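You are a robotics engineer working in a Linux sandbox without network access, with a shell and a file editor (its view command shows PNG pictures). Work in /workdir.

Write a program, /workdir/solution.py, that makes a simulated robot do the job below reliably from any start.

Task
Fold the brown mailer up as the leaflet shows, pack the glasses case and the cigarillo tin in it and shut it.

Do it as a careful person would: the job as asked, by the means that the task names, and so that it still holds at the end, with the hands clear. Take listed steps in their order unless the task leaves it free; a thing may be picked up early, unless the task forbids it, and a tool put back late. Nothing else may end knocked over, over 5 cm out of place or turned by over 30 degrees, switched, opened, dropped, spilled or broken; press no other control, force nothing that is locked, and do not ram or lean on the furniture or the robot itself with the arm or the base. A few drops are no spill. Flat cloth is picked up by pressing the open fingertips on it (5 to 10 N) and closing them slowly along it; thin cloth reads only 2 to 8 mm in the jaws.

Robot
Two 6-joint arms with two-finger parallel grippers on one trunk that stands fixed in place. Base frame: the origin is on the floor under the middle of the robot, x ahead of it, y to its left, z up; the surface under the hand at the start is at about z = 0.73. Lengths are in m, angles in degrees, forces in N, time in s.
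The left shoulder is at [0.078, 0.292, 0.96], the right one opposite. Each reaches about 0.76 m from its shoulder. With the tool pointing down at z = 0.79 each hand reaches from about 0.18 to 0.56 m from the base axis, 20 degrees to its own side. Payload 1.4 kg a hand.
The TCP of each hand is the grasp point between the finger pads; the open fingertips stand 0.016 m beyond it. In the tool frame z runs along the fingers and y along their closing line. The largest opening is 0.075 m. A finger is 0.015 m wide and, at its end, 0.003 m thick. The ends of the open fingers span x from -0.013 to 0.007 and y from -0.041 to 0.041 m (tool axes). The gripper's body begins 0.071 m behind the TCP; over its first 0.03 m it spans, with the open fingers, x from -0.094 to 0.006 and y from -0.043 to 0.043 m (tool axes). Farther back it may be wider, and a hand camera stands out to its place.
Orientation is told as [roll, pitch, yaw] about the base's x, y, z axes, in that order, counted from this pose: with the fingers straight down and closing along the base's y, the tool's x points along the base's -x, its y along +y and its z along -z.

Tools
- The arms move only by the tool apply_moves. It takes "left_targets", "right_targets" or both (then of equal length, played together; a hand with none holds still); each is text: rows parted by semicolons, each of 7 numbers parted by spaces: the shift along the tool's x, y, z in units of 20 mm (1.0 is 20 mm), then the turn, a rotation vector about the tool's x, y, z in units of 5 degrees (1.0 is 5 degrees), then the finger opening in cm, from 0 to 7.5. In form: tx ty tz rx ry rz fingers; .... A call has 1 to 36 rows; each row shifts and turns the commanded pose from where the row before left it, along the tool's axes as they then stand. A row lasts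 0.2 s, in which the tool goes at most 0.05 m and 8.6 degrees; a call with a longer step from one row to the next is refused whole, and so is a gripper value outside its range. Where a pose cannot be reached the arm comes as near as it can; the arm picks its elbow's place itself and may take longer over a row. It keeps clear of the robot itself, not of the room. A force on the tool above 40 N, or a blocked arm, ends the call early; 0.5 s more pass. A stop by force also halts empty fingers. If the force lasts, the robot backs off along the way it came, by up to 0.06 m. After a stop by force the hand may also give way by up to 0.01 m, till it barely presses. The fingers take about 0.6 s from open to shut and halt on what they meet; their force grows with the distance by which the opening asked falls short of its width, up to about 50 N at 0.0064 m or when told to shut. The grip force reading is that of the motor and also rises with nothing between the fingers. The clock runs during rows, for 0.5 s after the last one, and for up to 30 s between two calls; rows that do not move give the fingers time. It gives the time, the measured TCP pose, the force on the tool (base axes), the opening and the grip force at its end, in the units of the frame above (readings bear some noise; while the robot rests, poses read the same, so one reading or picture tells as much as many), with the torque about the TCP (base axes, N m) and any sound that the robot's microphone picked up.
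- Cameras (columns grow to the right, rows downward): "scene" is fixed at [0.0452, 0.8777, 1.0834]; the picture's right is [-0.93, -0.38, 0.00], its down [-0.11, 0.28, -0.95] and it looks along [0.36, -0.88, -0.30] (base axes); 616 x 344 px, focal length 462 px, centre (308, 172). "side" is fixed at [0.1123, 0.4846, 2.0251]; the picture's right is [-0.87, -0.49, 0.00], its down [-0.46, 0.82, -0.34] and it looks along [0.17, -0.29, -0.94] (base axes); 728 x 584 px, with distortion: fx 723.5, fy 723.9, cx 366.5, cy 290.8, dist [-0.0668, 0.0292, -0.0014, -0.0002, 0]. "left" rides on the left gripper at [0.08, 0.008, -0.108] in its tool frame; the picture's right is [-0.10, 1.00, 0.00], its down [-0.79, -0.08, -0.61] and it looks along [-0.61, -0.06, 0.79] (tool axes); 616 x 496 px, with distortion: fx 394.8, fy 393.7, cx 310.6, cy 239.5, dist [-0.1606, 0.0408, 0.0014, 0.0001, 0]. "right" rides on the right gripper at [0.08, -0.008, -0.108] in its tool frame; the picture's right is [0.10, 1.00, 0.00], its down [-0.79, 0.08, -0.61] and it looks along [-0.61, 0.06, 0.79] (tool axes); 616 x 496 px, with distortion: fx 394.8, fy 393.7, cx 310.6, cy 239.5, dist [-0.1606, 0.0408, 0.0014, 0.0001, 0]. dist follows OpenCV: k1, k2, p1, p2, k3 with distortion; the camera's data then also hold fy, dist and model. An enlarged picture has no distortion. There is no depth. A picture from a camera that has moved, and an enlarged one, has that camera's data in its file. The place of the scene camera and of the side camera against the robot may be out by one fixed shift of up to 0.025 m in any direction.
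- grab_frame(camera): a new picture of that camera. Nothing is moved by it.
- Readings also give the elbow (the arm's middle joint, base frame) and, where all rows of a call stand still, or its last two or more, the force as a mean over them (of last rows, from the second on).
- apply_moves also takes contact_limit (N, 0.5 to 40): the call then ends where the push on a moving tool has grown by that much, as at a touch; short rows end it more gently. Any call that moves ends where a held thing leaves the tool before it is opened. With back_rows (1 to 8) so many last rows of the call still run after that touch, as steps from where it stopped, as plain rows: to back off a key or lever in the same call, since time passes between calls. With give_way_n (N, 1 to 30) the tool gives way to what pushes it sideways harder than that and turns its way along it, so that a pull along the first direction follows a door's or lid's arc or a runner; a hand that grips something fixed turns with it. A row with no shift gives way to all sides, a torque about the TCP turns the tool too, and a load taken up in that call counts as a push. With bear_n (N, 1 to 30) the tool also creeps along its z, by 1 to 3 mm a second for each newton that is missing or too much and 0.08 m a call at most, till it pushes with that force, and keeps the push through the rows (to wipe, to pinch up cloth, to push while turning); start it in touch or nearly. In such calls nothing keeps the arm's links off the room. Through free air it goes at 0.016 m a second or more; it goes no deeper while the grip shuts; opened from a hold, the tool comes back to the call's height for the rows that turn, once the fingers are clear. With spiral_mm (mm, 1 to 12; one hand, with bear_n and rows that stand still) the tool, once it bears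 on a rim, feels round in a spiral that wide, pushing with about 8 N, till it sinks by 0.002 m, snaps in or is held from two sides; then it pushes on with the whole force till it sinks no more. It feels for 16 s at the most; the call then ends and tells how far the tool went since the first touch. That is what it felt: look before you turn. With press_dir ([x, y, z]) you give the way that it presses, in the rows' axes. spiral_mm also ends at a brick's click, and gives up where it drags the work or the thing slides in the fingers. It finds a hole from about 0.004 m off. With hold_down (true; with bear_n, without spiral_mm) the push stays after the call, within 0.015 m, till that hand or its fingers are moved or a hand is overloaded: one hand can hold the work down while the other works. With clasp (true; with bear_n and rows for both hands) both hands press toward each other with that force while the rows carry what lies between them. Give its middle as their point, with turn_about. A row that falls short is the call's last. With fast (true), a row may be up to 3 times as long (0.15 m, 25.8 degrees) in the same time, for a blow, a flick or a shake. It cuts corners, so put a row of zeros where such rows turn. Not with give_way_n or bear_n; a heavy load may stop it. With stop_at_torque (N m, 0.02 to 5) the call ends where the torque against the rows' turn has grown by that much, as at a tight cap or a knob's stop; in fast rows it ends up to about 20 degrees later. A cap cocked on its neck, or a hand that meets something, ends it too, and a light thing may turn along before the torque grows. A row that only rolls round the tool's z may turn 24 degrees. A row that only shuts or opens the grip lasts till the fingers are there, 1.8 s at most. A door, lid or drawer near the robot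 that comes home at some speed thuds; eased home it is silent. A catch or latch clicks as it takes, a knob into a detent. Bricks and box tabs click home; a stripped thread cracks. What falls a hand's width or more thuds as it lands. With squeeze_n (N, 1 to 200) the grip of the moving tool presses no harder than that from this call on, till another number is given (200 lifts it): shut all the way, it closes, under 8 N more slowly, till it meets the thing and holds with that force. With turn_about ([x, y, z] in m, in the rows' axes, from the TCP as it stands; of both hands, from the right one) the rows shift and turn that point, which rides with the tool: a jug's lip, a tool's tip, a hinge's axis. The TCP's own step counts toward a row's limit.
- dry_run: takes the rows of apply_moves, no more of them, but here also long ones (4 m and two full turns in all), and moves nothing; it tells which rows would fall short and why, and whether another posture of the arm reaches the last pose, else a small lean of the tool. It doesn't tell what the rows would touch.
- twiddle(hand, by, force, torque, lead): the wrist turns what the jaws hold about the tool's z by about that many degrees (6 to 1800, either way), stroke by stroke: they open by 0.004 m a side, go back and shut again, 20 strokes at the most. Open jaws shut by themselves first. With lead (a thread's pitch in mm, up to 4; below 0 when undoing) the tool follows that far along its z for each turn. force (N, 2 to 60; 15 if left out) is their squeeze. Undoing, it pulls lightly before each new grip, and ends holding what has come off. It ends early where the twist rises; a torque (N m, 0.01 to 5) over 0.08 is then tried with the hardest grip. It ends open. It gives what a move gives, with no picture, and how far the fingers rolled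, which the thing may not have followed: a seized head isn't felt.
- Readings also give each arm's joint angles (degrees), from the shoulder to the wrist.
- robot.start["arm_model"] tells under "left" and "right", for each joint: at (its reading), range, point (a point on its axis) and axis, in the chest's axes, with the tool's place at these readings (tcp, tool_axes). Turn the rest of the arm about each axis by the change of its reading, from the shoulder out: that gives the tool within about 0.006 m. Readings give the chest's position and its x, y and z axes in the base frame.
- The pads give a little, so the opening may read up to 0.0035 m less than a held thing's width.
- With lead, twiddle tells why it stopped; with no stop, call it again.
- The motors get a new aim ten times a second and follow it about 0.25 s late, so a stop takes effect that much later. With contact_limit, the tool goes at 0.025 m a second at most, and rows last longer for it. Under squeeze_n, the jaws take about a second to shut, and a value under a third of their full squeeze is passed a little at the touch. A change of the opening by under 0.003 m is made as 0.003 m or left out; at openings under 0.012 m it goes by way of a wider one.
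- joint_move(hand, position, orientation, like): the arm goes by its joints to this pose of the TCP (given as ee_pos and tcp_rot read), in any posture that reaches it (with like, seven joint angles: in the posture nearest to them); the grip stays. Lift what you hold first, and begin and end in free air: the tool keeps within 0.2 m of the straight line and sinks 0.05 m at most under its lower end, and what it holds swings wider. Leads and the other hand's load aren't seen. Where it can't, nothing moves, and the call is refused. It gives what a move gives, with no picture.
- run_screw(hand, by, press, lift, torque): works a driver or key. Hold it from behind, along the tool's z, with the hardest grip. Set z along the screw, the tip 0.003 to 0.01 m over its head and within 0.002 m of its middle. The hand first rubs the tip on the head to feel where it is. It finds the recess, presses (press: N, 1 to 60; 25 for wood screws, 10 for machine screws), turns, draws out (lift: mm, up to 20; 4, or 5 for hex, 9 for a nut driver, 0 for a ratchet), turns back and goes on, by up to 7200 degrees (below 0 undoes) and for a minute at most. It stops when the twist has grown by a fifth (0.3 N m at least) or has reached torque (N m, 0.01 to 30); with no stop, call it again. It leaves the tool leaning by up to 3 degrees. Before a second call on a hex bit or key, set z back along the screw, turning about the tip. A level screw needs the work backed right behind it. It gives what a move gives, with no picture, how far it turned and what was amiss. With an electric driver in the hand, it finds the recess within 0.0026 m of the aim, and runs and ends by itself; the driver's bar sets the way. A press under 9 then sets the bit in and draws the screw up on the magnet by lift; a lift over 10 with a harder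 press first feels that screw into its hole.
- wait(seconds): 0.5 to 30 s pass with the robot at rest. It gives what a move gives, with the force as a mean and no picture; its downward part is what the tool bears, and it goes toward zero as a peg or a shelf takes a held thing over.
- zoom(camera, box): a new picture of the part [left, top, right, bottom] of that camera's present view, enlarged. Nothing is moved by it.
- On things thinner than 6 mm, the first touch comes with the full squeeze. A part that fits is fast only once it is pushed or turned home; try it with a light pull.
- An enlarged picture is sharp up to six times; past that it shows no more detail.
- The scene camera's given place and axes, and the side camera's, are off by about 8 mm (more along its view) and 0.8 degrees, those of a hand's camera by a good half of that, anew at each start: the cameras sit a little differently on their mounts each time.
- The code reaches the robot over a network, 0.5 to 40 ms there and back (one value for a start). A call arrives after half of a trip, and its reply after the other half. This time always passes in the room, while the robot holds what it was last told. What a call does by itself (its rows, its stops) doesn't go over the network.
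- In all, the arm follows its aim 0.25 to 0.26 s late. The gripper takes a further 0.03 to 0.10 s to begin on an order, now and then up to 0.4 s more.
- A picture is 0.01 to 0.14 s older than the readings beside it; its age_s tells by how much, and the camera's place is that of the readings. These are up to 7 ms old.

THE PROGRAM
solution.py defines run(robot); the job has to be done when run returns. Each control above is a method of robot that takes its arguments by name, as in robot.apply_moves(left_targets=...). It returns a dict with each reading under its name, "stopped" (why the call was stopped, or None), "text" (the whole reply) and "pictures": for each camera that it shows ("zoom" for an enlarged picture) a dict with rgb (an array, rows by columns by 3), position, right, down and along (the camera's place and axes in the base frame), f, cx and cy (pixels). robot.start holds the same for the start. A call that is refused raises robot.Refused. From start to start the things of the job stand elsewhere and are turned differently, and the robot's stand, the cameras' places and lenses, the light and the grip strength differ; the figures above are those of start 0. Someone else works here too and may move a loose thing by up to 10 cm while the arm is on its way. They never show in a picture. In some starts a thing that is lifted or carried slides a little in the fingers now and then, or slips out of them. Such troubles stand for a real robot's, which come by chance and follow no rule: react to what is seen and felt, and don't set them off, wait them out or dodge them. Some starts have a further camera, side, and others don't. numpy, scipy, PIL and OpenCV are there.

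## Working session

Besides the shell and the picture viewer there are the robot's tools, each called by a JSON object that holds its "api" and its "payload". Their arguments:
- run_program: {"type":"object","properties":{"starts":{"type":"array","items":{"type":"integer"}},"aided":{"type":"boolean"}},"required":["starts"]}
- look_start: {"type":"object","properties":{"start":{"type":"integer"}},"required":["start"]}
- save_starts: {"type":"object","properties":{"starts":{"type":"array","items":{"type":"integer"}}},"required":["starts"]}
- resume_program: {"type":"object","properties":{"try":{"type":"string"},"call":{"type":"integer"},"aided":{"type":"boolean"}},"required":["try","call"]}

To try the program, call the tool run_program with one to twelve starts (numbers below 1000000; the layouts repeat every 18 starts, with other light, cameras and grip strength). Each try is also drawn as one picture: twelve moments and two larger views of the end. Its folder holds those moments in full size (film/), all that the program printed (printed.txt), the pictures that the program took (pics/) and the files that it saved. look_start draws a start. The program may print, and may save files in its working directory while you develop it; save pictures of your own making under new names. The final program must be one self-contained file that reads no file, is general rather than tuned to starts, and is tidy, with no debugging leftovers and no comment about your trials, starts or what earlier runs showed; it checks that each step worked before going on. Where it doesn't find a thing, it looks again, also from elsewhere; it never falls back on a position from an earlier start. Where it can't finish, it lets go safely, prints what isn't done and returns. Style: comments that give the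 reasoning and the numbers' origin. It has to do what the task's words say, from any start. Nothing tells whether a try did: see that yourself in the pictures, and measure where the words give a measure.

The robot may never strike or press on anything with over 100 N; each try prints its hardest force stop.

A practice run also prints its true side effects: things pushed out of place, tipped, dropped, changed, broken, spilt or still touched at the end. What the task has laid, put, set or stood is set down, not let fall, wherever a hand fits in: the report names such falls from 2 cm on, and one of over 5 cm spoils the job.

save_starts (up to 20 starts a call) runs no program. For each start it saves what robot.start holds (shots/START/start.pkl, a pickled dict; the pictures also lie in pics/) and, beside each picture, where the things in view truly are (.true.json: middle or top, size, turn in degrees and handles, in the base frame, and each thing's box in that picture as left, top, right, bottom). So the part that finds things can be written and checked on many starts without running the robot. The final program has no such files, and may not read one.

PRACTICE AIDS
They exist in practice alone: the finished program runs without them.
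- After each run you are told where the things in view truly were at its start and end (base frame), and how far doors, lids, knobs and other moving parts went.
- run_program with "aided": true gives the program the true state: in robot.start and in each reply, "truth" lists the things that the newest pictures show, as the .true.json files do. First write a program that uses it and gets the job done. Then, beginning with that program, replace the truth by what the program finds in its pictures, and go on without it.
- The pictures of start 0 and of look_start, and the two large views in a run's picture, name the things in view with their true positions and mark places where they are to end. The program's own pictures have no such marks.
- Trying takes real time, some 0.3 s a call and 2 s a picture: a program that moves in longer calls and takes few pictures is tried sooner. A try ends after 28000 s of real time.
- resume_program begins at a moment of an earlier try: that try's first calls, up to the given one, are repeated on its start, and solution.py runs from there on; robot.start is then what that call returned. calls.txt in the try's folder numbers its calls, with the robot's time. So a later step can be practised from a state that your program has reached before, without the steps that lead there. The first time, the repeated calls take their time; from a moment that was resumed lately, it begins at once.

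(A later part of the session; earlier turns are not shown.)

{"api": "resume_program", "payload": {"try": "032_start2", "call": 171, "aided": true}}

```text
start 2: the program ran to its end; ended at 282 s after 19 calls; force stops 0; side effects: parcel right inner is still touched; picture: runs/033_start2/film.png
truly, at the start (base frame, m): brown mailer middle [0.346, 0.14, 0.731], turned -106.0 degrees; glasses case middle [0.405, -0.208, 0.748], turned -117.0 degrees; brown mailer inside top [0.35, 0.138, 0.733], turned -106.0 degrees; cigarillo tin middle [0.483, -0.248, 0.747], turned -117.0 degrees; brown mailer left outer wall middle [0.383, 0.267, 0.731], turned to -0.0 degrees (shut 90.0, open 0.0); brown mailer front wall middle [0.257, 0.165, 0.731], turned to 0.0 degrees (shut 90.0, open 0.0); brown mailer left front ear middle [0.291, 0.281, 0.731], turned to -0.0 degrees (shut 90.0, open 0.0); brown mailer back wall middle [0.435, 0.114, 0.731], turned to -0.0 degrees (shut 90.0, open 0.0); brown mailer left wall top middle [0.393, 0.303, 0.731], turned to 0.0 degrees (shut 90.0, open 0.0); brown mailer left back ear middle [0.468, 0.231, 0.731], turned to 0.0 degrees (shut 90.0, open 0.0); brown mailer left inner wall middle [0.403, 0.338, 0.731], turned to 0.0 degrees (shut 90.0, open 0.0); brown mailer right outer wall middle [0.309, 0.012, 0.731], turned to -0.0 degrees (shut 90.0, open 0.0); brown mailer right front ear middle [0.224, 0.048, 0.731], turned to -0.0 degrees (shut 90.0, open 0.0); brown mailer right back ear middle [0.4, -0.002, 0.731], turned to 0.0 degrees (shut 90.0, open 0.0); brown mailer lid middle [0.523, 0.088, 0.731], turned to -0.0 degrees (shut 90.0, open 0.0); brown mailer left lid wing middle [0.554, 0.196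, 0.731], turned to 0.0 degrees (shut 90.0, open 0.0)
truly, at the end (base frame, m): brown mailer middle [0.377, 0.146, 0.731], turned -93.0 degrees; glasses case middle [0.405, -0.208, 0.748], turned -117.0 degrees; brown mailer inside top [0.381, 0.146, 0.733], turned -93.0 degrees; cigarillo tin middle [0.483, -0.248, 0.747], turned -117.0 degrees; brown mailer right inner wall middle [0.372, 0.041, 0.805], turned to 80.1 degrees (shut 90.0, open 0.0); brown mailer right front ear middle [0.333, 0.049, 0.768], turned to 80.8 degrees (shut 90.0, open 0.0); brown mailer left front ear middle [0.343, 0.246, 0.768], turned to 82.1 degrees (shut 90.0, open 0.0); brown mailer right wall top middle [0.37, 0.01, 0.792], turned to 26.3 degrees (shut 90.0, open 0.0); brown mailer right outer wall middle [0.371, 0.029, 0.76], turned to 56.2 degrees (shut 90.0, open 0.0); brown mailer left back ear middle [0.448, 0.239, 0.773], turned to 86.6 degrees (shut 90.0, open 0.0); brown mailer left outer wall middle [0.384, 0.278, 0.732], turned to 0.1 degrees (shut 90.0, open 0.0); brown mailer front wall middle [0.312, 0.149, 0.765], turned to 79.3 degrees (shut 90.0, open 0.0); brown mailer right back ear middle [0.438, 0.047, 0.773], turned to 88.9 degrees (shut 90.0, open 0.0); brown mailer left wall top middle [0.386, 0.316, 0.732], turned to -0.0 degrees (shut 90.0, open 0.0); brown mailer left inner wall middle [0.388, 0.352, 0.732], turned to -0.0 degrees (shut 90.0, open 0.0); brown mailer back wall middle [0.462, 0.142, 0.754], turned to 42.0 degrees (shut 90.0, open 0.0)
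truly, parts that move: brown mailer left outer wall turns from 90 (shut) to 0 (open) degrees: -0 at the start, -0 to 0.1 on the way, 0.1 at the end; brown mailer front wall turns from 90 (shut) to 0 (open) degrees: 0 at the start, 0 to 82.3 on the way, 79.3 at the end; brown mailer left front ear turns from 90 (shut) to 0 (open) degrees: -0 at the start, -0 to 82.3 on the way, 82.1 at the end; brown mailer back wall turns from 90 (shut) to 0 (open) degrees: -0 at the start, -0 to 89.6 on the way, 42 at the end; brown mailer left wall top turns from 90 (shut) to 0 (open) degrees: 0 at the start, 0 to 0 on the way, -0 at the end; brown mailer left back ear turns from 90 (shut) to 0 (open) degrees: 0 at the start, 0 to 91.5 on the way, 86.6 at the end; brown mailer left inner wall turns from 90 (shut) to 0 (open) degrees: 0 at the start, 0 to 0 on the way, -0 at the end; brown mailer right outer wall turns from 90 (shut) to 0 (open) degrees: -0 at the start, -0 to 91.1 on the way, 56.2 at the end
-- 8 roll right
261.3 #171 best 0.039 (0, 32) | bearL=90 fearL=82 lid=-2 back=87 front=79 fearR=81 box [0.379, 0.143, 0.731] -3.0 t0 | [34. 94. 33.] F[ 1. -1.  6.] [ -4.  -8. 116.] F[-1.  0. -1.]
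269.2 #173 swung | topR=7 bearL=90 innerR=72 outerR=90 fearR=90 bearR=90 fearL=82 back=87 box [0.379, 0.143, 0.731] -3.0 t0 | [34. 94. 34.] F[ 1. -1.  5.] [ -2. -79.  65.] F[-2. -5.  2.]
270.9 #175 down | bearL=91 innerR=108 topR=13 outerR=90 fearR=90 bearR=90 fearL=82 back=87 box [0.377, 0.146, 0.731] -4.0 t0 | [34. 96. 34.] F[0. 1. 8.] [ -2. -74.  50.] F[-1. -5.  3.]
272.6 #177 down | innerR=126 bearL=92 outerR=90 topR=21 fearR=90 bearR=90 fearL=82 back=87 front=78 box [0.377, 0.147, 0.731] -4.0 t0 | [34. 97. 34.] F[ 2. -1.  5.] [ -1. -78.  39.] F[-3. -5.  7.]
274.4 #179 down | innerR=124 bearL=91 outerR=90 topR=33 fearR=90 bearR=90 fearL=82 back=87 front=78 box [0.377, 0.147, 0.731] -4.0 t0 | [34. 97. 34.] F[ 2. -1.  6.] [  0. -81.  35.] F[-3.  1. 14.]
276.1 #181 pinched  | innerR=125 outerR=90 bearL=90 topR=54 fearR=90 bearR=90 fearL=82 back=87 box [0.379, 0.146, 0.732] -3.0 t0 | [34. 97. 34.] F[-2. -0.  8.] [  4. -91.  33.] F[-1.  1.  3.]
278.8 #185 free | bearL=91 innerR=79 fearL=82 fearR=81 topR=26 outerR=59 back=87 bearR=89 box [0.378, 0.146, 0.731] -3.0 t0 | [35. 94. 34.] F[ 1. -1.  6.] [-37. -98.  89.] F[ 1.  0. -0.]
SAVED s9 at call 186
-- 9 let_go left
282.1 #189 free | innerR=80 fearR=81 fearL=82 topR=26 outerR=56 bearL=87 front=79 bearR=89 back=42 box [0.377, 0.146, 0.731] -3.0 t0 | [-11.  90.  97.] F[ 2.  1. -0.] [ -38. -102.   89.] F[ 1.  1. -0.]
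SAVED s10 at call 190
```

```bash
cd /workdir
grep -n -e top -e inner runs/018_start2/printed.txt | cut -c1-170 | head -30; grep -v '^ *$' runs/018_start2/solution.py | sed -n '/def run/,$p' | head -30; grep -n -A22 'def edge_lift' runs/018_start2/solution.py | head -70
```

```text
29:103.2 #68 lifted | innerL=15 bearR=1 topL=39 fearR=1 bearL=79 wingR=1 box [0.354, 0.141, 0.731] -18.0 t0 | [-10. 176.  61.] F[4. 4. 1.] [ 31. -98.  13.] F[-4. -4. 23.]
31:104.9 #71 let go | innerL=1 bearR=1 topL=15 fearR=1 bearL=79 wingR=1 box [0.354, 0.141, 0.732] -18.0 t0 | [-10. 212.  52.] F[-3. -0.  0.] [ 31. -98.  13.] F[-3. -4. 23
32:116.6 #75 over | innerL=15 bearR=1 topL=156 bearL=79 fearR=1 box [0.354, 0.141, 0.731] -18.0 t0 | [-11.  85.  13.] F[0. 2. 4.] [ 31. -98.  13.] F[-3. -4. 22.]
34:119.0 #78 rest | bearR=1 innerL=4 topL=89 fearR=1 bearL=79 wingR=1 box [0.354, 0.141, 0.732] -18.0 t0 | [ -7. 127.  94.] F[ 0. -1. -1.] [ 31. -98.  13.] F[-4. -4. 23.]
def run(robot):
    j = Aided(robot); j.calib(); save(j, 'calib'); j.pics = True
    for name, f in (('front', j.front_wall), ('fear', j.front_ear), ('bear', j.back_ear), ('hook', j.hook)):
        try: f('left')
        except Halt as e:
            print('HALT', name, e)
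            if isinstance(e, Stopped): return
            j.lift_off('left', 0.08)
        save(j, name)
611:    def edge_lift(self, c, e, length, R, N=5):
612-        pad = np.sign(R[:, 1] @ e)
613-        at = lambda r, z, f=(0, 0, 0): self.way(c + e * r + UP * z, R, 7.5, f, pad)
614-        near = [at(length + 6, 30), at(length + 5, 9)]
615-        lift = [at(length + 5, 0, -1.5 * UP), at(length, 0, -N * e - 2 * UP)]
616-        for deg in range(0, 61, 10):
617-            r, t = rise(e, deg)
618-            lift.append(self.way(c + UP + r * length, R, 7.5, t - r * N * (1 - deg / 150), pad))
619-        off = [at(length * 0.57 + 8, length * 0.86), at(length + 10, length * 0.7)]
620-        return near, lift, off
621-    def overfold(self, c, e, length, R, start, top, drop=15):
622-        pad = np.sign(R[:, 1] @ e)
623-        down = R[:, 2] / -R[2, 2]
624-        out = []
625-        for deg in np.linspace(start, top, 24):
626-            r, t = rise(e, deg)
627-            tip = r * length + down * min(drop, length * r[2] - 3) if deg < 84 else r * (length - drop) - down * np.clip(deg - 84, 0, 60) / 60
628-            out.append(self.way(c + UP * 1.5 + tip - t * 1.5, R, 7.5, t - r * np.interp(deg, (45, 75), (3, 0)), pad))
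629-        return [slack(out[0])._replace(p=out[0].p + self.world.frame()[0] @ e * 0.01)] + out
630-    def crease_flat(self, h, names, options, e, length, top, places):
631-        """options: (place on the hinge, yaw, lean along the hinge)"""
632-        attitude = lambda o: turn(np.cross(UP, e), 6) @ turn(e, o[2]) @ turn(UP, o[1]) @ R0
633-        def plan(o):
```

```bash
cd /workdir && ls dev && wc -l dev/*.py && cat dev/job.py
```

```text
an1.py
an2.py
apex.py
arm.py
arm_old.py
base.py
base_old.py
body.py
dbg.py
dbg_old.py
e1.py
e10.py
e11.py
e12.py
e13.py
e14.py
e15.py
e16.py
e17.py
e18.py
e19.py
e2.py
e20.py
e21.py
e22.py
e23.py
e3.py
e4.py
e5.py
e6.py
e7.py
e8.py
e9.py
est.py
fitclear.py
job.py
loc.py
map.py
mk.sh
pnp.py
rect.py
rect2.py
sheet.py
sim.py
vis.py
    36 dev/an1.py
    16 dev/an2.py
    28 dev/apex.py
   195 dev/arm.py
   142 dev/arm_old.py
    67 dev/base.py
   119 dev/base_old.py
    23 dev/body.py
    99 dev/dbg.py
    85 dev/dbg_old.py
    26 dev/e1.py
    38 dev/e10.py
    40 dev/e11.py
    38 dev/e12.py
    25 dev/e13.py
    18 dev/e14.py
     9 dev/e15.py
    15 dev/e16.py
    21 dev/e17.py
    26 dev/e18.py
    22 dev/e19.py
     8 dev/e2.py
    26 dev/e20.py
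    28 dev/e21.py
     4 dev/e22.py
    14 dev/e23.py
    40 dev/e3.py
    12 dev/e4.py
    30 dev/e5.py
    18 dev/e6.py
    28 dev/e7.py
    26 dev/e8.py
    25 dev/e9.py
   176 dev/est.py
    53 dev/fitclear.py
   261 dev/job.py
    50 dev/loc.py
    19 dev/map.py
    63 dev/pnp.py
    18 dev/rect.py
    11 dev/rect2.py
    17 dev/sheet.py
   198 dev/sim.py
   113 dev/vis.py
  2326 total

CREASE = {'left': 'L', 'right': 'R'}
NOBODY = Sweep(1, None, None)
MOMENT = 1.26
LID = ('lid', 'flap', 'wingL', 'wingR')

def lean(yaw=0, pitch=0, roll=0):
    """Hand attitude in the box frame; pitch points the fingers toward the lid, roll toward the left."""
    return turn(U, roll) @ turn(V, -pitch) @ turn(UP, yaw) @ R0

def rise(e, deg):
    """Along a panel that lay in direction e and has risen by deg, and the way in which it folds on."""
    t = np.radians(deg)
    return e * np.cos(t) + UP * np.sin(t), UP * np.cos(t) - e * np.sin(t)

def slack(w, up=0.0):
    return w._replace(p=w.p + UP * up, force=FREE)

def few(ways, n=5):
    return [ways[i] for i in np.linspace(0, len(ways) - 1, n).round().astype(int)]

def via(keys, n):
    """n rows evenly along a table of key values."""
    keys = np.array(keys, float)
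    return np.column_stack([np.interp(np.linspace(0, len(keys) - 1, n), range(len(keys)), k) for k in keys.T])

Panel = namedtuple('Panel', 'names hinge e length width')

class Job(Rig):
    def angle(self, *names):
        return sum(self.world.angles()[n] for n in names)
    def lift_off(self, h, by=0.04):
        a = self.arm[h].aim
        self.move({h: [slack(a), slack(a, by)]})
    def holds(self, h, spots, press):
        s = SIDE[h]
        leans = [(0, 10, 20), (0, 25, 35), (-30, 20, 30), (-60, 10, 20), (-60, 20, 35), (0, 10, 45), (-30, 35, 20), (-30, 30, 45), (-90, 0, 45), (30, 25, 30), (0, 45, 15), (0, 25, 20), (-30, 20, 15), (0, 25, 5)]
        return [self.way((u, v, 3), lean(s * yaw, pitch, -s * roll), 0, (0, 0, -press)) for u, v in spots for yaw, pitch, roll in leans]
    def hold(self, h, w):
        if self.arm[h].aim.force.any(): self.lift_off(h)
        if self.room(h, [slack(w, 0.03), w]) < 0.005: self.park(OTHER[h])
        self.travel(h, slack(w, 0.02))
        self.move({h: [slack(w), w]}, step=0.01)
    def park(self, h):
        if self.arm[h].aim.force.any(): self.lift_off(h)
        self.travel(h, Way(np.array([0.3, 0.42 if h == 'left' else -0.25, 0.97]), R0, 7.5))
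    def pairing(self, h, options, plan, spots, press=16, **folds):
        """An option for hand h, and a place for the other hand to hold the card down, that leave both of them most room."""
        g = OTHER[h]
        holds = [(w, self.sweep(g, [w])) for w in self.holds(g, spots, press)]
        holds = [(w, b) for w, b in holds if b.spare > 0 and all(self.world.off_card(b.true[b.true[:, 2] > TABLE + 0.03], f) > 0.002 for f in [{}] + [{n: a * k for n, a in folds.items()} for k in (0.6, 0.8, 1)])]
        found = [(-1, None, None)]
        for o in options:
            mine = self.sweep(h, plan(o))
            if mine.spare < -0.006: continue
            if self.angle('back') > 60: mine = mine._replace(spare=min(mine.spare, self.world.off_card(mine.true, only=LID) + 0.01))
            found += [(min(mine.spare, b.spare + 0.005, gap(mine, b), 0.016), o, w) for w, b in holds]
            if max(f[0] for f in found) > 0.015: break
        return max(found, key=lambda f: f[0])
    def pair(self, h, options, plan, spots, **kw):
        """Has the other hand hold the card down, and gives the option for hand h."""
        g = OTHER[h]
        now = self.arm[g].aim
        if now.force.any() and min(np.linalg.norm(self.inB(now.p + now.R @ TIP)[:2] - s) for s in spots) < 15:
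            try: return self.best(h, options[:3], plan, least=0.005)
            except Halt: pass
        spare, o, w = self.pairing(h, options, plan, spots, **kw)
        if spare < -0.006: raise Halt('no room for both arms (%.3f)' % spare)
        self.note('pair %.3f %s hold %s %s' % (spare, o, self.inB(w.p + w.R @ TIP).round(), to_rpy(self.world.frame()[0].T @ w.R).round()))
        self.hold(g, w)
        return o
    def edge_lift(self, P, R):
        c, e, L = P.hinge, P.e, P.length
        need = MOMENT * P.width / L
        N = 1 + 3 * need
        pad = np.sign(R[:, 1] @ e)
        at = lambda r, z, f=(0, 0, 0): self.way(c + e * r + UP * z, R, 7.5, f, pad)
        near = [at(L + 7, 30), at(L + 6, 8)]
        bite = [at(L + 6, 0, -3 * UP), at(L, 0, -4.5 * e - 1.5 * UP), at(L, 0, -N * e)]
        lift = []
        for deg in range(5, 51 + 20 * (len(P.names) - 1), 5):
            r, t = rise(e, deg)
            lift.append(self.way(c + r * L, R, 7.5, t * need * min(1, deg / 20) - r * N * (1 - deg / 150), pad))
        return near, bite, lift, [at(r @ e * L + 10, r[2] * L + 2), at(L + 9, L * 0.6)]
    def push(self, c, e, L, deg, need, R, grip, drop=12):
        """The pad of the outer finger against the underside of a panel of length L that stands at deg."""
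        r, t = rise(e, deg)
        down = R[:, 2] - np.cross(e, UP) * (R[:, 2] @ np.cross(e, UP))
        down = unit(down)
        tip = r * L + down * min(drop, L * r[2] - 4) if down @ t < 0 else r * (L - drop)
        return self.way(c + UP * 1.5 + tip - t * 1.5, R, grip, need * (t - r * np.interp(deg, (20, 45, 90), (1.5, 1, 0))), np.sign(R[:, 1] @ e))
    def overfold(self, P, R, grip, start, top):
        need = MOMENT * P.width / (P.length - 8)
        ways = [self.push(P.hinge, P.e, P.length, deg, need * min(1, 0.3 + (deg - start) / 25), R, grip) for deg in np.linspace(start, top, 24)]
        return [slack(ways[0])._replace(p=ways[0].p + self.world.frame()[0] @ P.e * 0.01)] + ways
    def brace(self, h, force):
        """The holding hand h leans against this push."""
        w = self.arm[h].aim
        f = -0.5 * force[:3] * [1, 1, 0] + w.force[:3] * UP
        return w._replace(force=np.r_[f, np.cross(w.R @ TIP, f)])
    def work(self, h, ways, step, rest=0):
        """Hand h pushes along these way points while the holding hand leans against each push."""
        ways = fill(self.arm[h].aim, ways, step, 7)
        self.move({h: ways, OTHER[h]: [self.brace(OTHER[h], w.force) for w in ways]}, step=0.05, deg=8, rest=rest)
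    def raise_edge(self, h, P, R):
        near = self.edge_lift(P(), R)[0]
        self.travel(h, near[0])
        self.move({h: near[1:]}, step=0.012)
        self.look(h)
        near, bite, lift, off = self.edge_lift(P(), R)
        self.move({h: near[1:]})
        self.settle(h)
        self.move({h: bite[:1]}, step=0.004)
        self.move({h: bite[1:2]}, step=0.003)
        self.work(h, bite[2:] + lift, 0.006); self.note('lifted')
        self.work(h, off, 0.01)
        self.look(h); self.note('let go')
        if self.angle(*P().names) < 8: raise Halt('the %s did not come up' % P().names[-1])
    def crease_flat(self, h, panel, attitude, options, top, spots):
        """options: (place along the hinge, lean along the hinge, tilt while folding over)"""
        def plan(o):
            near, bite, lift, _ = self.edge_lift(panel(o), attitude(o, 7))
            return [near[1], bite[2], lift[-1]] + few(self.overfold(panel(o), attitude(o, o[2]), o[3], 20, top))
        o = self.pair(h, options, plan, spots, **{panel(options[0]).names[0]: top})
        P, R = panel(o), attitude(o, o[2])
        self.raise_edge(h, lambda: P, attitude(o, 7))
        ways = self.overfold(P, R, o[3], self.angle(*P.names), top)
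        self.move({h: [slack(ways[0], 0.02), ways[0]]}, step=0.015)
        self.work(h, ways[1:], 0.007, rest=12); self.note('over')
        back = [slack(w) for w in self.overfold(P, R, o[3], 0.6 * top - 15, top)[:0:-4]]
        self.work(h, back + [slack(back[-1], 0.04)], 0.015)
        self.look(h); self.note('rest')
    def back_ear(self, h):
        s = SIDE[h]
        self.crease_flat(h, lambda o: Panel(['bear' + CREASE[h]], np.array([o[0], s * 95, 0]), s * V, 54.3, 62), lambda o, tilt: lean(0, o[1], -s * tilt),
                         [(88, p, t, 3) for p in (0, 12, 24, 36) for t in (10, 25, 40)], 150, [(30, -s * 20), (30, -s * 50), (10, -s * 50)])
    def front_wall(self, h):
        s = SIDE[h]
        self.crease_flat(h, lambda o: Panel(['front'], np.array([-59, s * o[0], 0]), -U, 68, 190), lambda o, tilt: turn(V, -tilt) @ lean(s * 90, 0, -s * o[1]),
                         [(v, r, 7, g) for r in (0, 12, 24) for v in (30, 45) for g in (7.5, 5)], 155, [(28, 0), (28, -s * 15)])
    def side_panel(self, h, u):
        return Panel(['top' + CREASE[h], 'inner' + CREASE[h]], np.array([u, SIDE[h] * 170, 0]), SIDE[h] * V, 68.3, 112)
    def inner_hinge(self, h, u, outer, hook):
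        """Where the inner wall turns, with the bend shared alike by the two creases of the top strip."""
        e = SIDE[h] * V
        return U * u + e * 98.2 + rise(e, outer)[0] * 68.1 + rise(e, outer + hook / 2)[0] * 6.7
    def side_up(self, h):
        s = SIDE[h]
        def path(o, hook):
            keys = [(0, hook), (5, 45), (25, 55), (50, 55), (75, 55), (90, 65), (90, 90), (90, 112)]
            return [self.push(self.inner_hinge(h, o[0], A, K), s * V, 65.3, A + K, 1.8, lean(0, o[1], -s * o[2]), 3, drop=15) for A, K in via(keys, 29)]
        def plan(o):
            near, bite, lift, _ = self.edge_lift(self.side_panel(h, o[0]), lean(0, o[1], -s * 7))
            return [near[1], bite[2], lift[-1]] + few(path(o, 20))
        o = self.pair(h, [(-5, p, t) for p in (0, 12, 24, 36) for t in (15, 30)], plan, [(10, -s * 30), (10, -s * 55), (-12, -s * 20), (-12, -s * 45)])
        P = self.side_panel(h, o[0])
        self.raise_edge(h, lambda: P, lean(0, o[1], -s * 7))
        ways = path(o, self.angle(*P.names))
        first = slack(ways[0])._replace(p=ways[0].p + self.world.frame()[0] @ P.e * 0.01)
        self.move({h: [slack(first, 0.02), first]}, step=0.015)
        self.work(h, ways, 0.01, rest=8); self.note('over')
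        self.work(h, [slack(w, 0.003) for w in ways[:12:-3]] + [slack(ways[13], 0.05)], 0.015)
        self.look(h); self.note('rest')
    def on_panel(self, name, uv, along, edge, grip, force=(0, 0, 0), **folds):
        """The jaws astride a panel, folded as given: fingertips at uv of the blank, fingers along one way of it, their straight edge facing another."""
        Rs, ts = fold({**self.world.angles(), **folds})
        R, t = Rs[NAMES.index(name)], ts[NAMES.index(name)]
        z = unit(along); x = unit(edge - z * (z @ edge))
        return self.way(R @ [*uv, 0] + t * 1000, R @ np.column_stack([x, np.cross(z, x), z]), grip, force)
    def front_ear(self, h):
        s, name = SIDE[h], 'fear' + CREASE[h]
        def at(o, deg, grip=0, wall=85):
            return self.on_panel(name, (-98, s * 130), turn(UP, s * o[0]) @ U, -s * V, grip, **{'front': wall, name: deg})
        def astride(o, wall=85):
            w = at(o, o[1], 4 + o[1] * 0.06, wall)
            return w._replace(p=(w.p + at(o, 0, 0, wall).p) / 2)
        options = [(lean, start) for start in (0, 20, 35, 50) for lean in (0, -15, 15, -30, 30)]
        o = self.pair(h, options, lambda o: [astride(o), at(o, 55), at(o, 100), at(o, 148)], [(30, -s * 20), (30, -s * 50), (10, -s * 50)], **{name: 148})
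        self.travel(h, slack(astride(o, self.angle('front')), 0.05))
        self.look(h)
        wall = self.angle('front')
        self.move({h: [astride(o, wall)]}); self.note('astride')
        self.move({h: [at(o, o[1], 0, wall)]}, step=0.005, rest=2, squeeze_n=20)
        self.move({h: [at(o, deg, 0, wall) for deg in np.arange(148, o[1], -8)[::-1]]}, deg=8.3, rest=12); self.note('over')
        self.move({h: [at(o, deg, 0, wall) for deg in range(140, 89, -10)] + [at(o, 90, 2, wall)]}, rest=1)
        self.lift_off(h, 0.05)
        self.look(h); self.note('rest')
    def on_ear(self, h, deg, pitch, grip=0, force=(0, 0, 0), depth=26):
        """Astride the standing back ear, with the back wall risen by deg."""
        r, t = rise(U, deg)
        return self.way(U * 59 + SIDE[h] * V * 95 + UP * 1.5 + r * 33 + t * depth, lean(0, pitch, 0), grip, force)
    def back_wall(self, h):
        """Swings the back wall up by its ear, in strokes, and keeps it pressed down there."""
        s, g = SIDE[h], OTHER[h]
        def stroke(start, pitch):
            end = min(94, start + 48 - pitch)
            return [self.on_ear(h, deg, 48 - end + deg, 0, -UP * np.interp(deg, (55, 90), (0, 6))) for deg in np.linspace(start, end, 9)], end
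        for _ in range(5):
            start = self.angle('back')
            pitch = self.pair(h, [p for p in (-20, -12, -4, 4, 12, 20) if p > start - 56], lambda p: few(stroke(start, p)[0], 3), [(-10, -s * 10), (10, -s * 20), (-20, -s * 30)], back=90)
            if start < 5:
                self.travel(h, slack(stroke(start, pitch)[0][0], 0.045)._replace(grip=4))
                self.look(h)
            ways, end = stroke(start, pitch)
            self.move({h: [slack(ways[0])._replace(grip=3)]}, step=0.015); self.note('astride')
            self.move({h: [slack(ways[0])]}, rest=2, squeeze_n=50)
            self.move({h: ways}, rest=3); self.note('up')
            if end > 88: break
            back = few(ways[::-1], 9)[:1 + int(8 * 24 / (end - start))]
            self.move({h: back + [slack(back[-1])._replace(grip=3)]}, rest=1)
            self.look(h); self.note('rest')
        self.move({h: [self.on_ear(h, 91, 45, 0, -10 * UP)]})
        self.lift_off(g, 0.11)
        self.look(g); self.note('held')
    def roll(self, h):
        s = SIDE[h]; e = s * V
        names = [n + CREASE[h] for n in ('outer', 'top', 'inner')]
        def at(o, v, z, tilt, grip, inward, down):
            return self.way((o[0], s * v, z), lean(0, o[1], -s * tilt), grip, -e * inward - UP * down, s)
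        def swing(o, A, K):
            out = []
            for a, k, r, need in via([(A - 12, K, 20, 0), (A, K, 20, 0.3), ((A + 82) / 2, 66, 22, 2), (82, 70, 28, 2.7)], 10):
                along, t = rise(e, a + k)
                p = self.inner_hinge(h, 0, a, 10) + UP * 1.5 + along * r - t * 1.5
                out.append(at(o, p @ e + 42, p[2] - 42, 45, 6, -need * t @ e, -need * t[2]))
            return out
        keys = [(47, 45, 6, 2.5, 2), (48, 30, 5.4, 3, 2.5), (47, 15, 4.8, 3, 3), (43, 5, 4, 2.5, 4), (36, 0, 3.2, 2, 5), (29, 0, 2.4, 1, 5), (24, 0, 1.6, 0, 3)]
        shut = lambda o: [at(o, 99.7, *k) for k in via(keys, 19)]
        o = self.best(h, [(0, 32), (5, 40), (-8, 25)], lambda o: few(swing(o, 48, 63), 3) + few(shut(o), 3))
        ways = swing(o, self.angle(names[0]), self.angle(*names[1:]))
        self.travel(h, slack(ways[0], 0.02))
        self.move({h: ways + shut(o)[:1]}, step=0.01); self.note('swung')
        for k in range(1, 19, 6):
            self.move({h: shut(o)[k:k + 6]}, step=0.01); self.note('down')
        last = self.way((o[0], s * 94.8, 22), lean(0, o[1], 0), 0)
        self.move({h: [last]}, rest=4, squeeze_n=50); self.note('pinched ' + ' '.join(l for l in self.last['text'].split('\n') if 'click' in l))
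        self.let_go(h)
    def let_go(self, h, grip=4, by=0.08):
        w = slack(self.arm[h].aim)
        self.move({h: [w, w._replace(grip=grip)]}, rest=1)
        self.move({h: [w._replace(p=w.p - w.R[:, 2] * by, grip=grip)]})
        self.look(h); self.note('free')
    def carried(self, w, pose):
        """The way point w, moved along with the mailer from where that lies to this pose."""
        Rb, c = self.world.frame()
        D = rotmat(UP * pose[2]) @ Rb.T
        return Way(np.r_[pose[:2], TABLE] + D @ (w.p - c), D @ w.R, w.grip, np.r_[D @ w.force[:3], D @ w.force[3:]])
    def drag(self, h, goal):
        self.park(OTHER[h])
        def path(o):
            now = self.world.x[self.world.at['box']]
            return [self.carried(self.on_ear(h, 0, o, 0, -UP), now + (goal - now) * t) for t in np.linspace(0, 1, 5)]
        o = self.best(h, [0, 12, 24, -12, 36], path)
        self.travel(h, slack(self.on_ear(h, 0, o, 4), 0.045))
        self.look(h)
        self.move({h: [self.on_ear(h, 0, o, 4)]}, step=0.015)
        self.move({h: [self.on_ear(h, 0, o)]}, rest=2, squeeze_n=50)
        self.move({h: path(o)}, step=0.012, deg=3)
        self.settle(h)
        self.world.x[self.world.at['box']] = goal
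        self.let_go(h, by=0.05)
```

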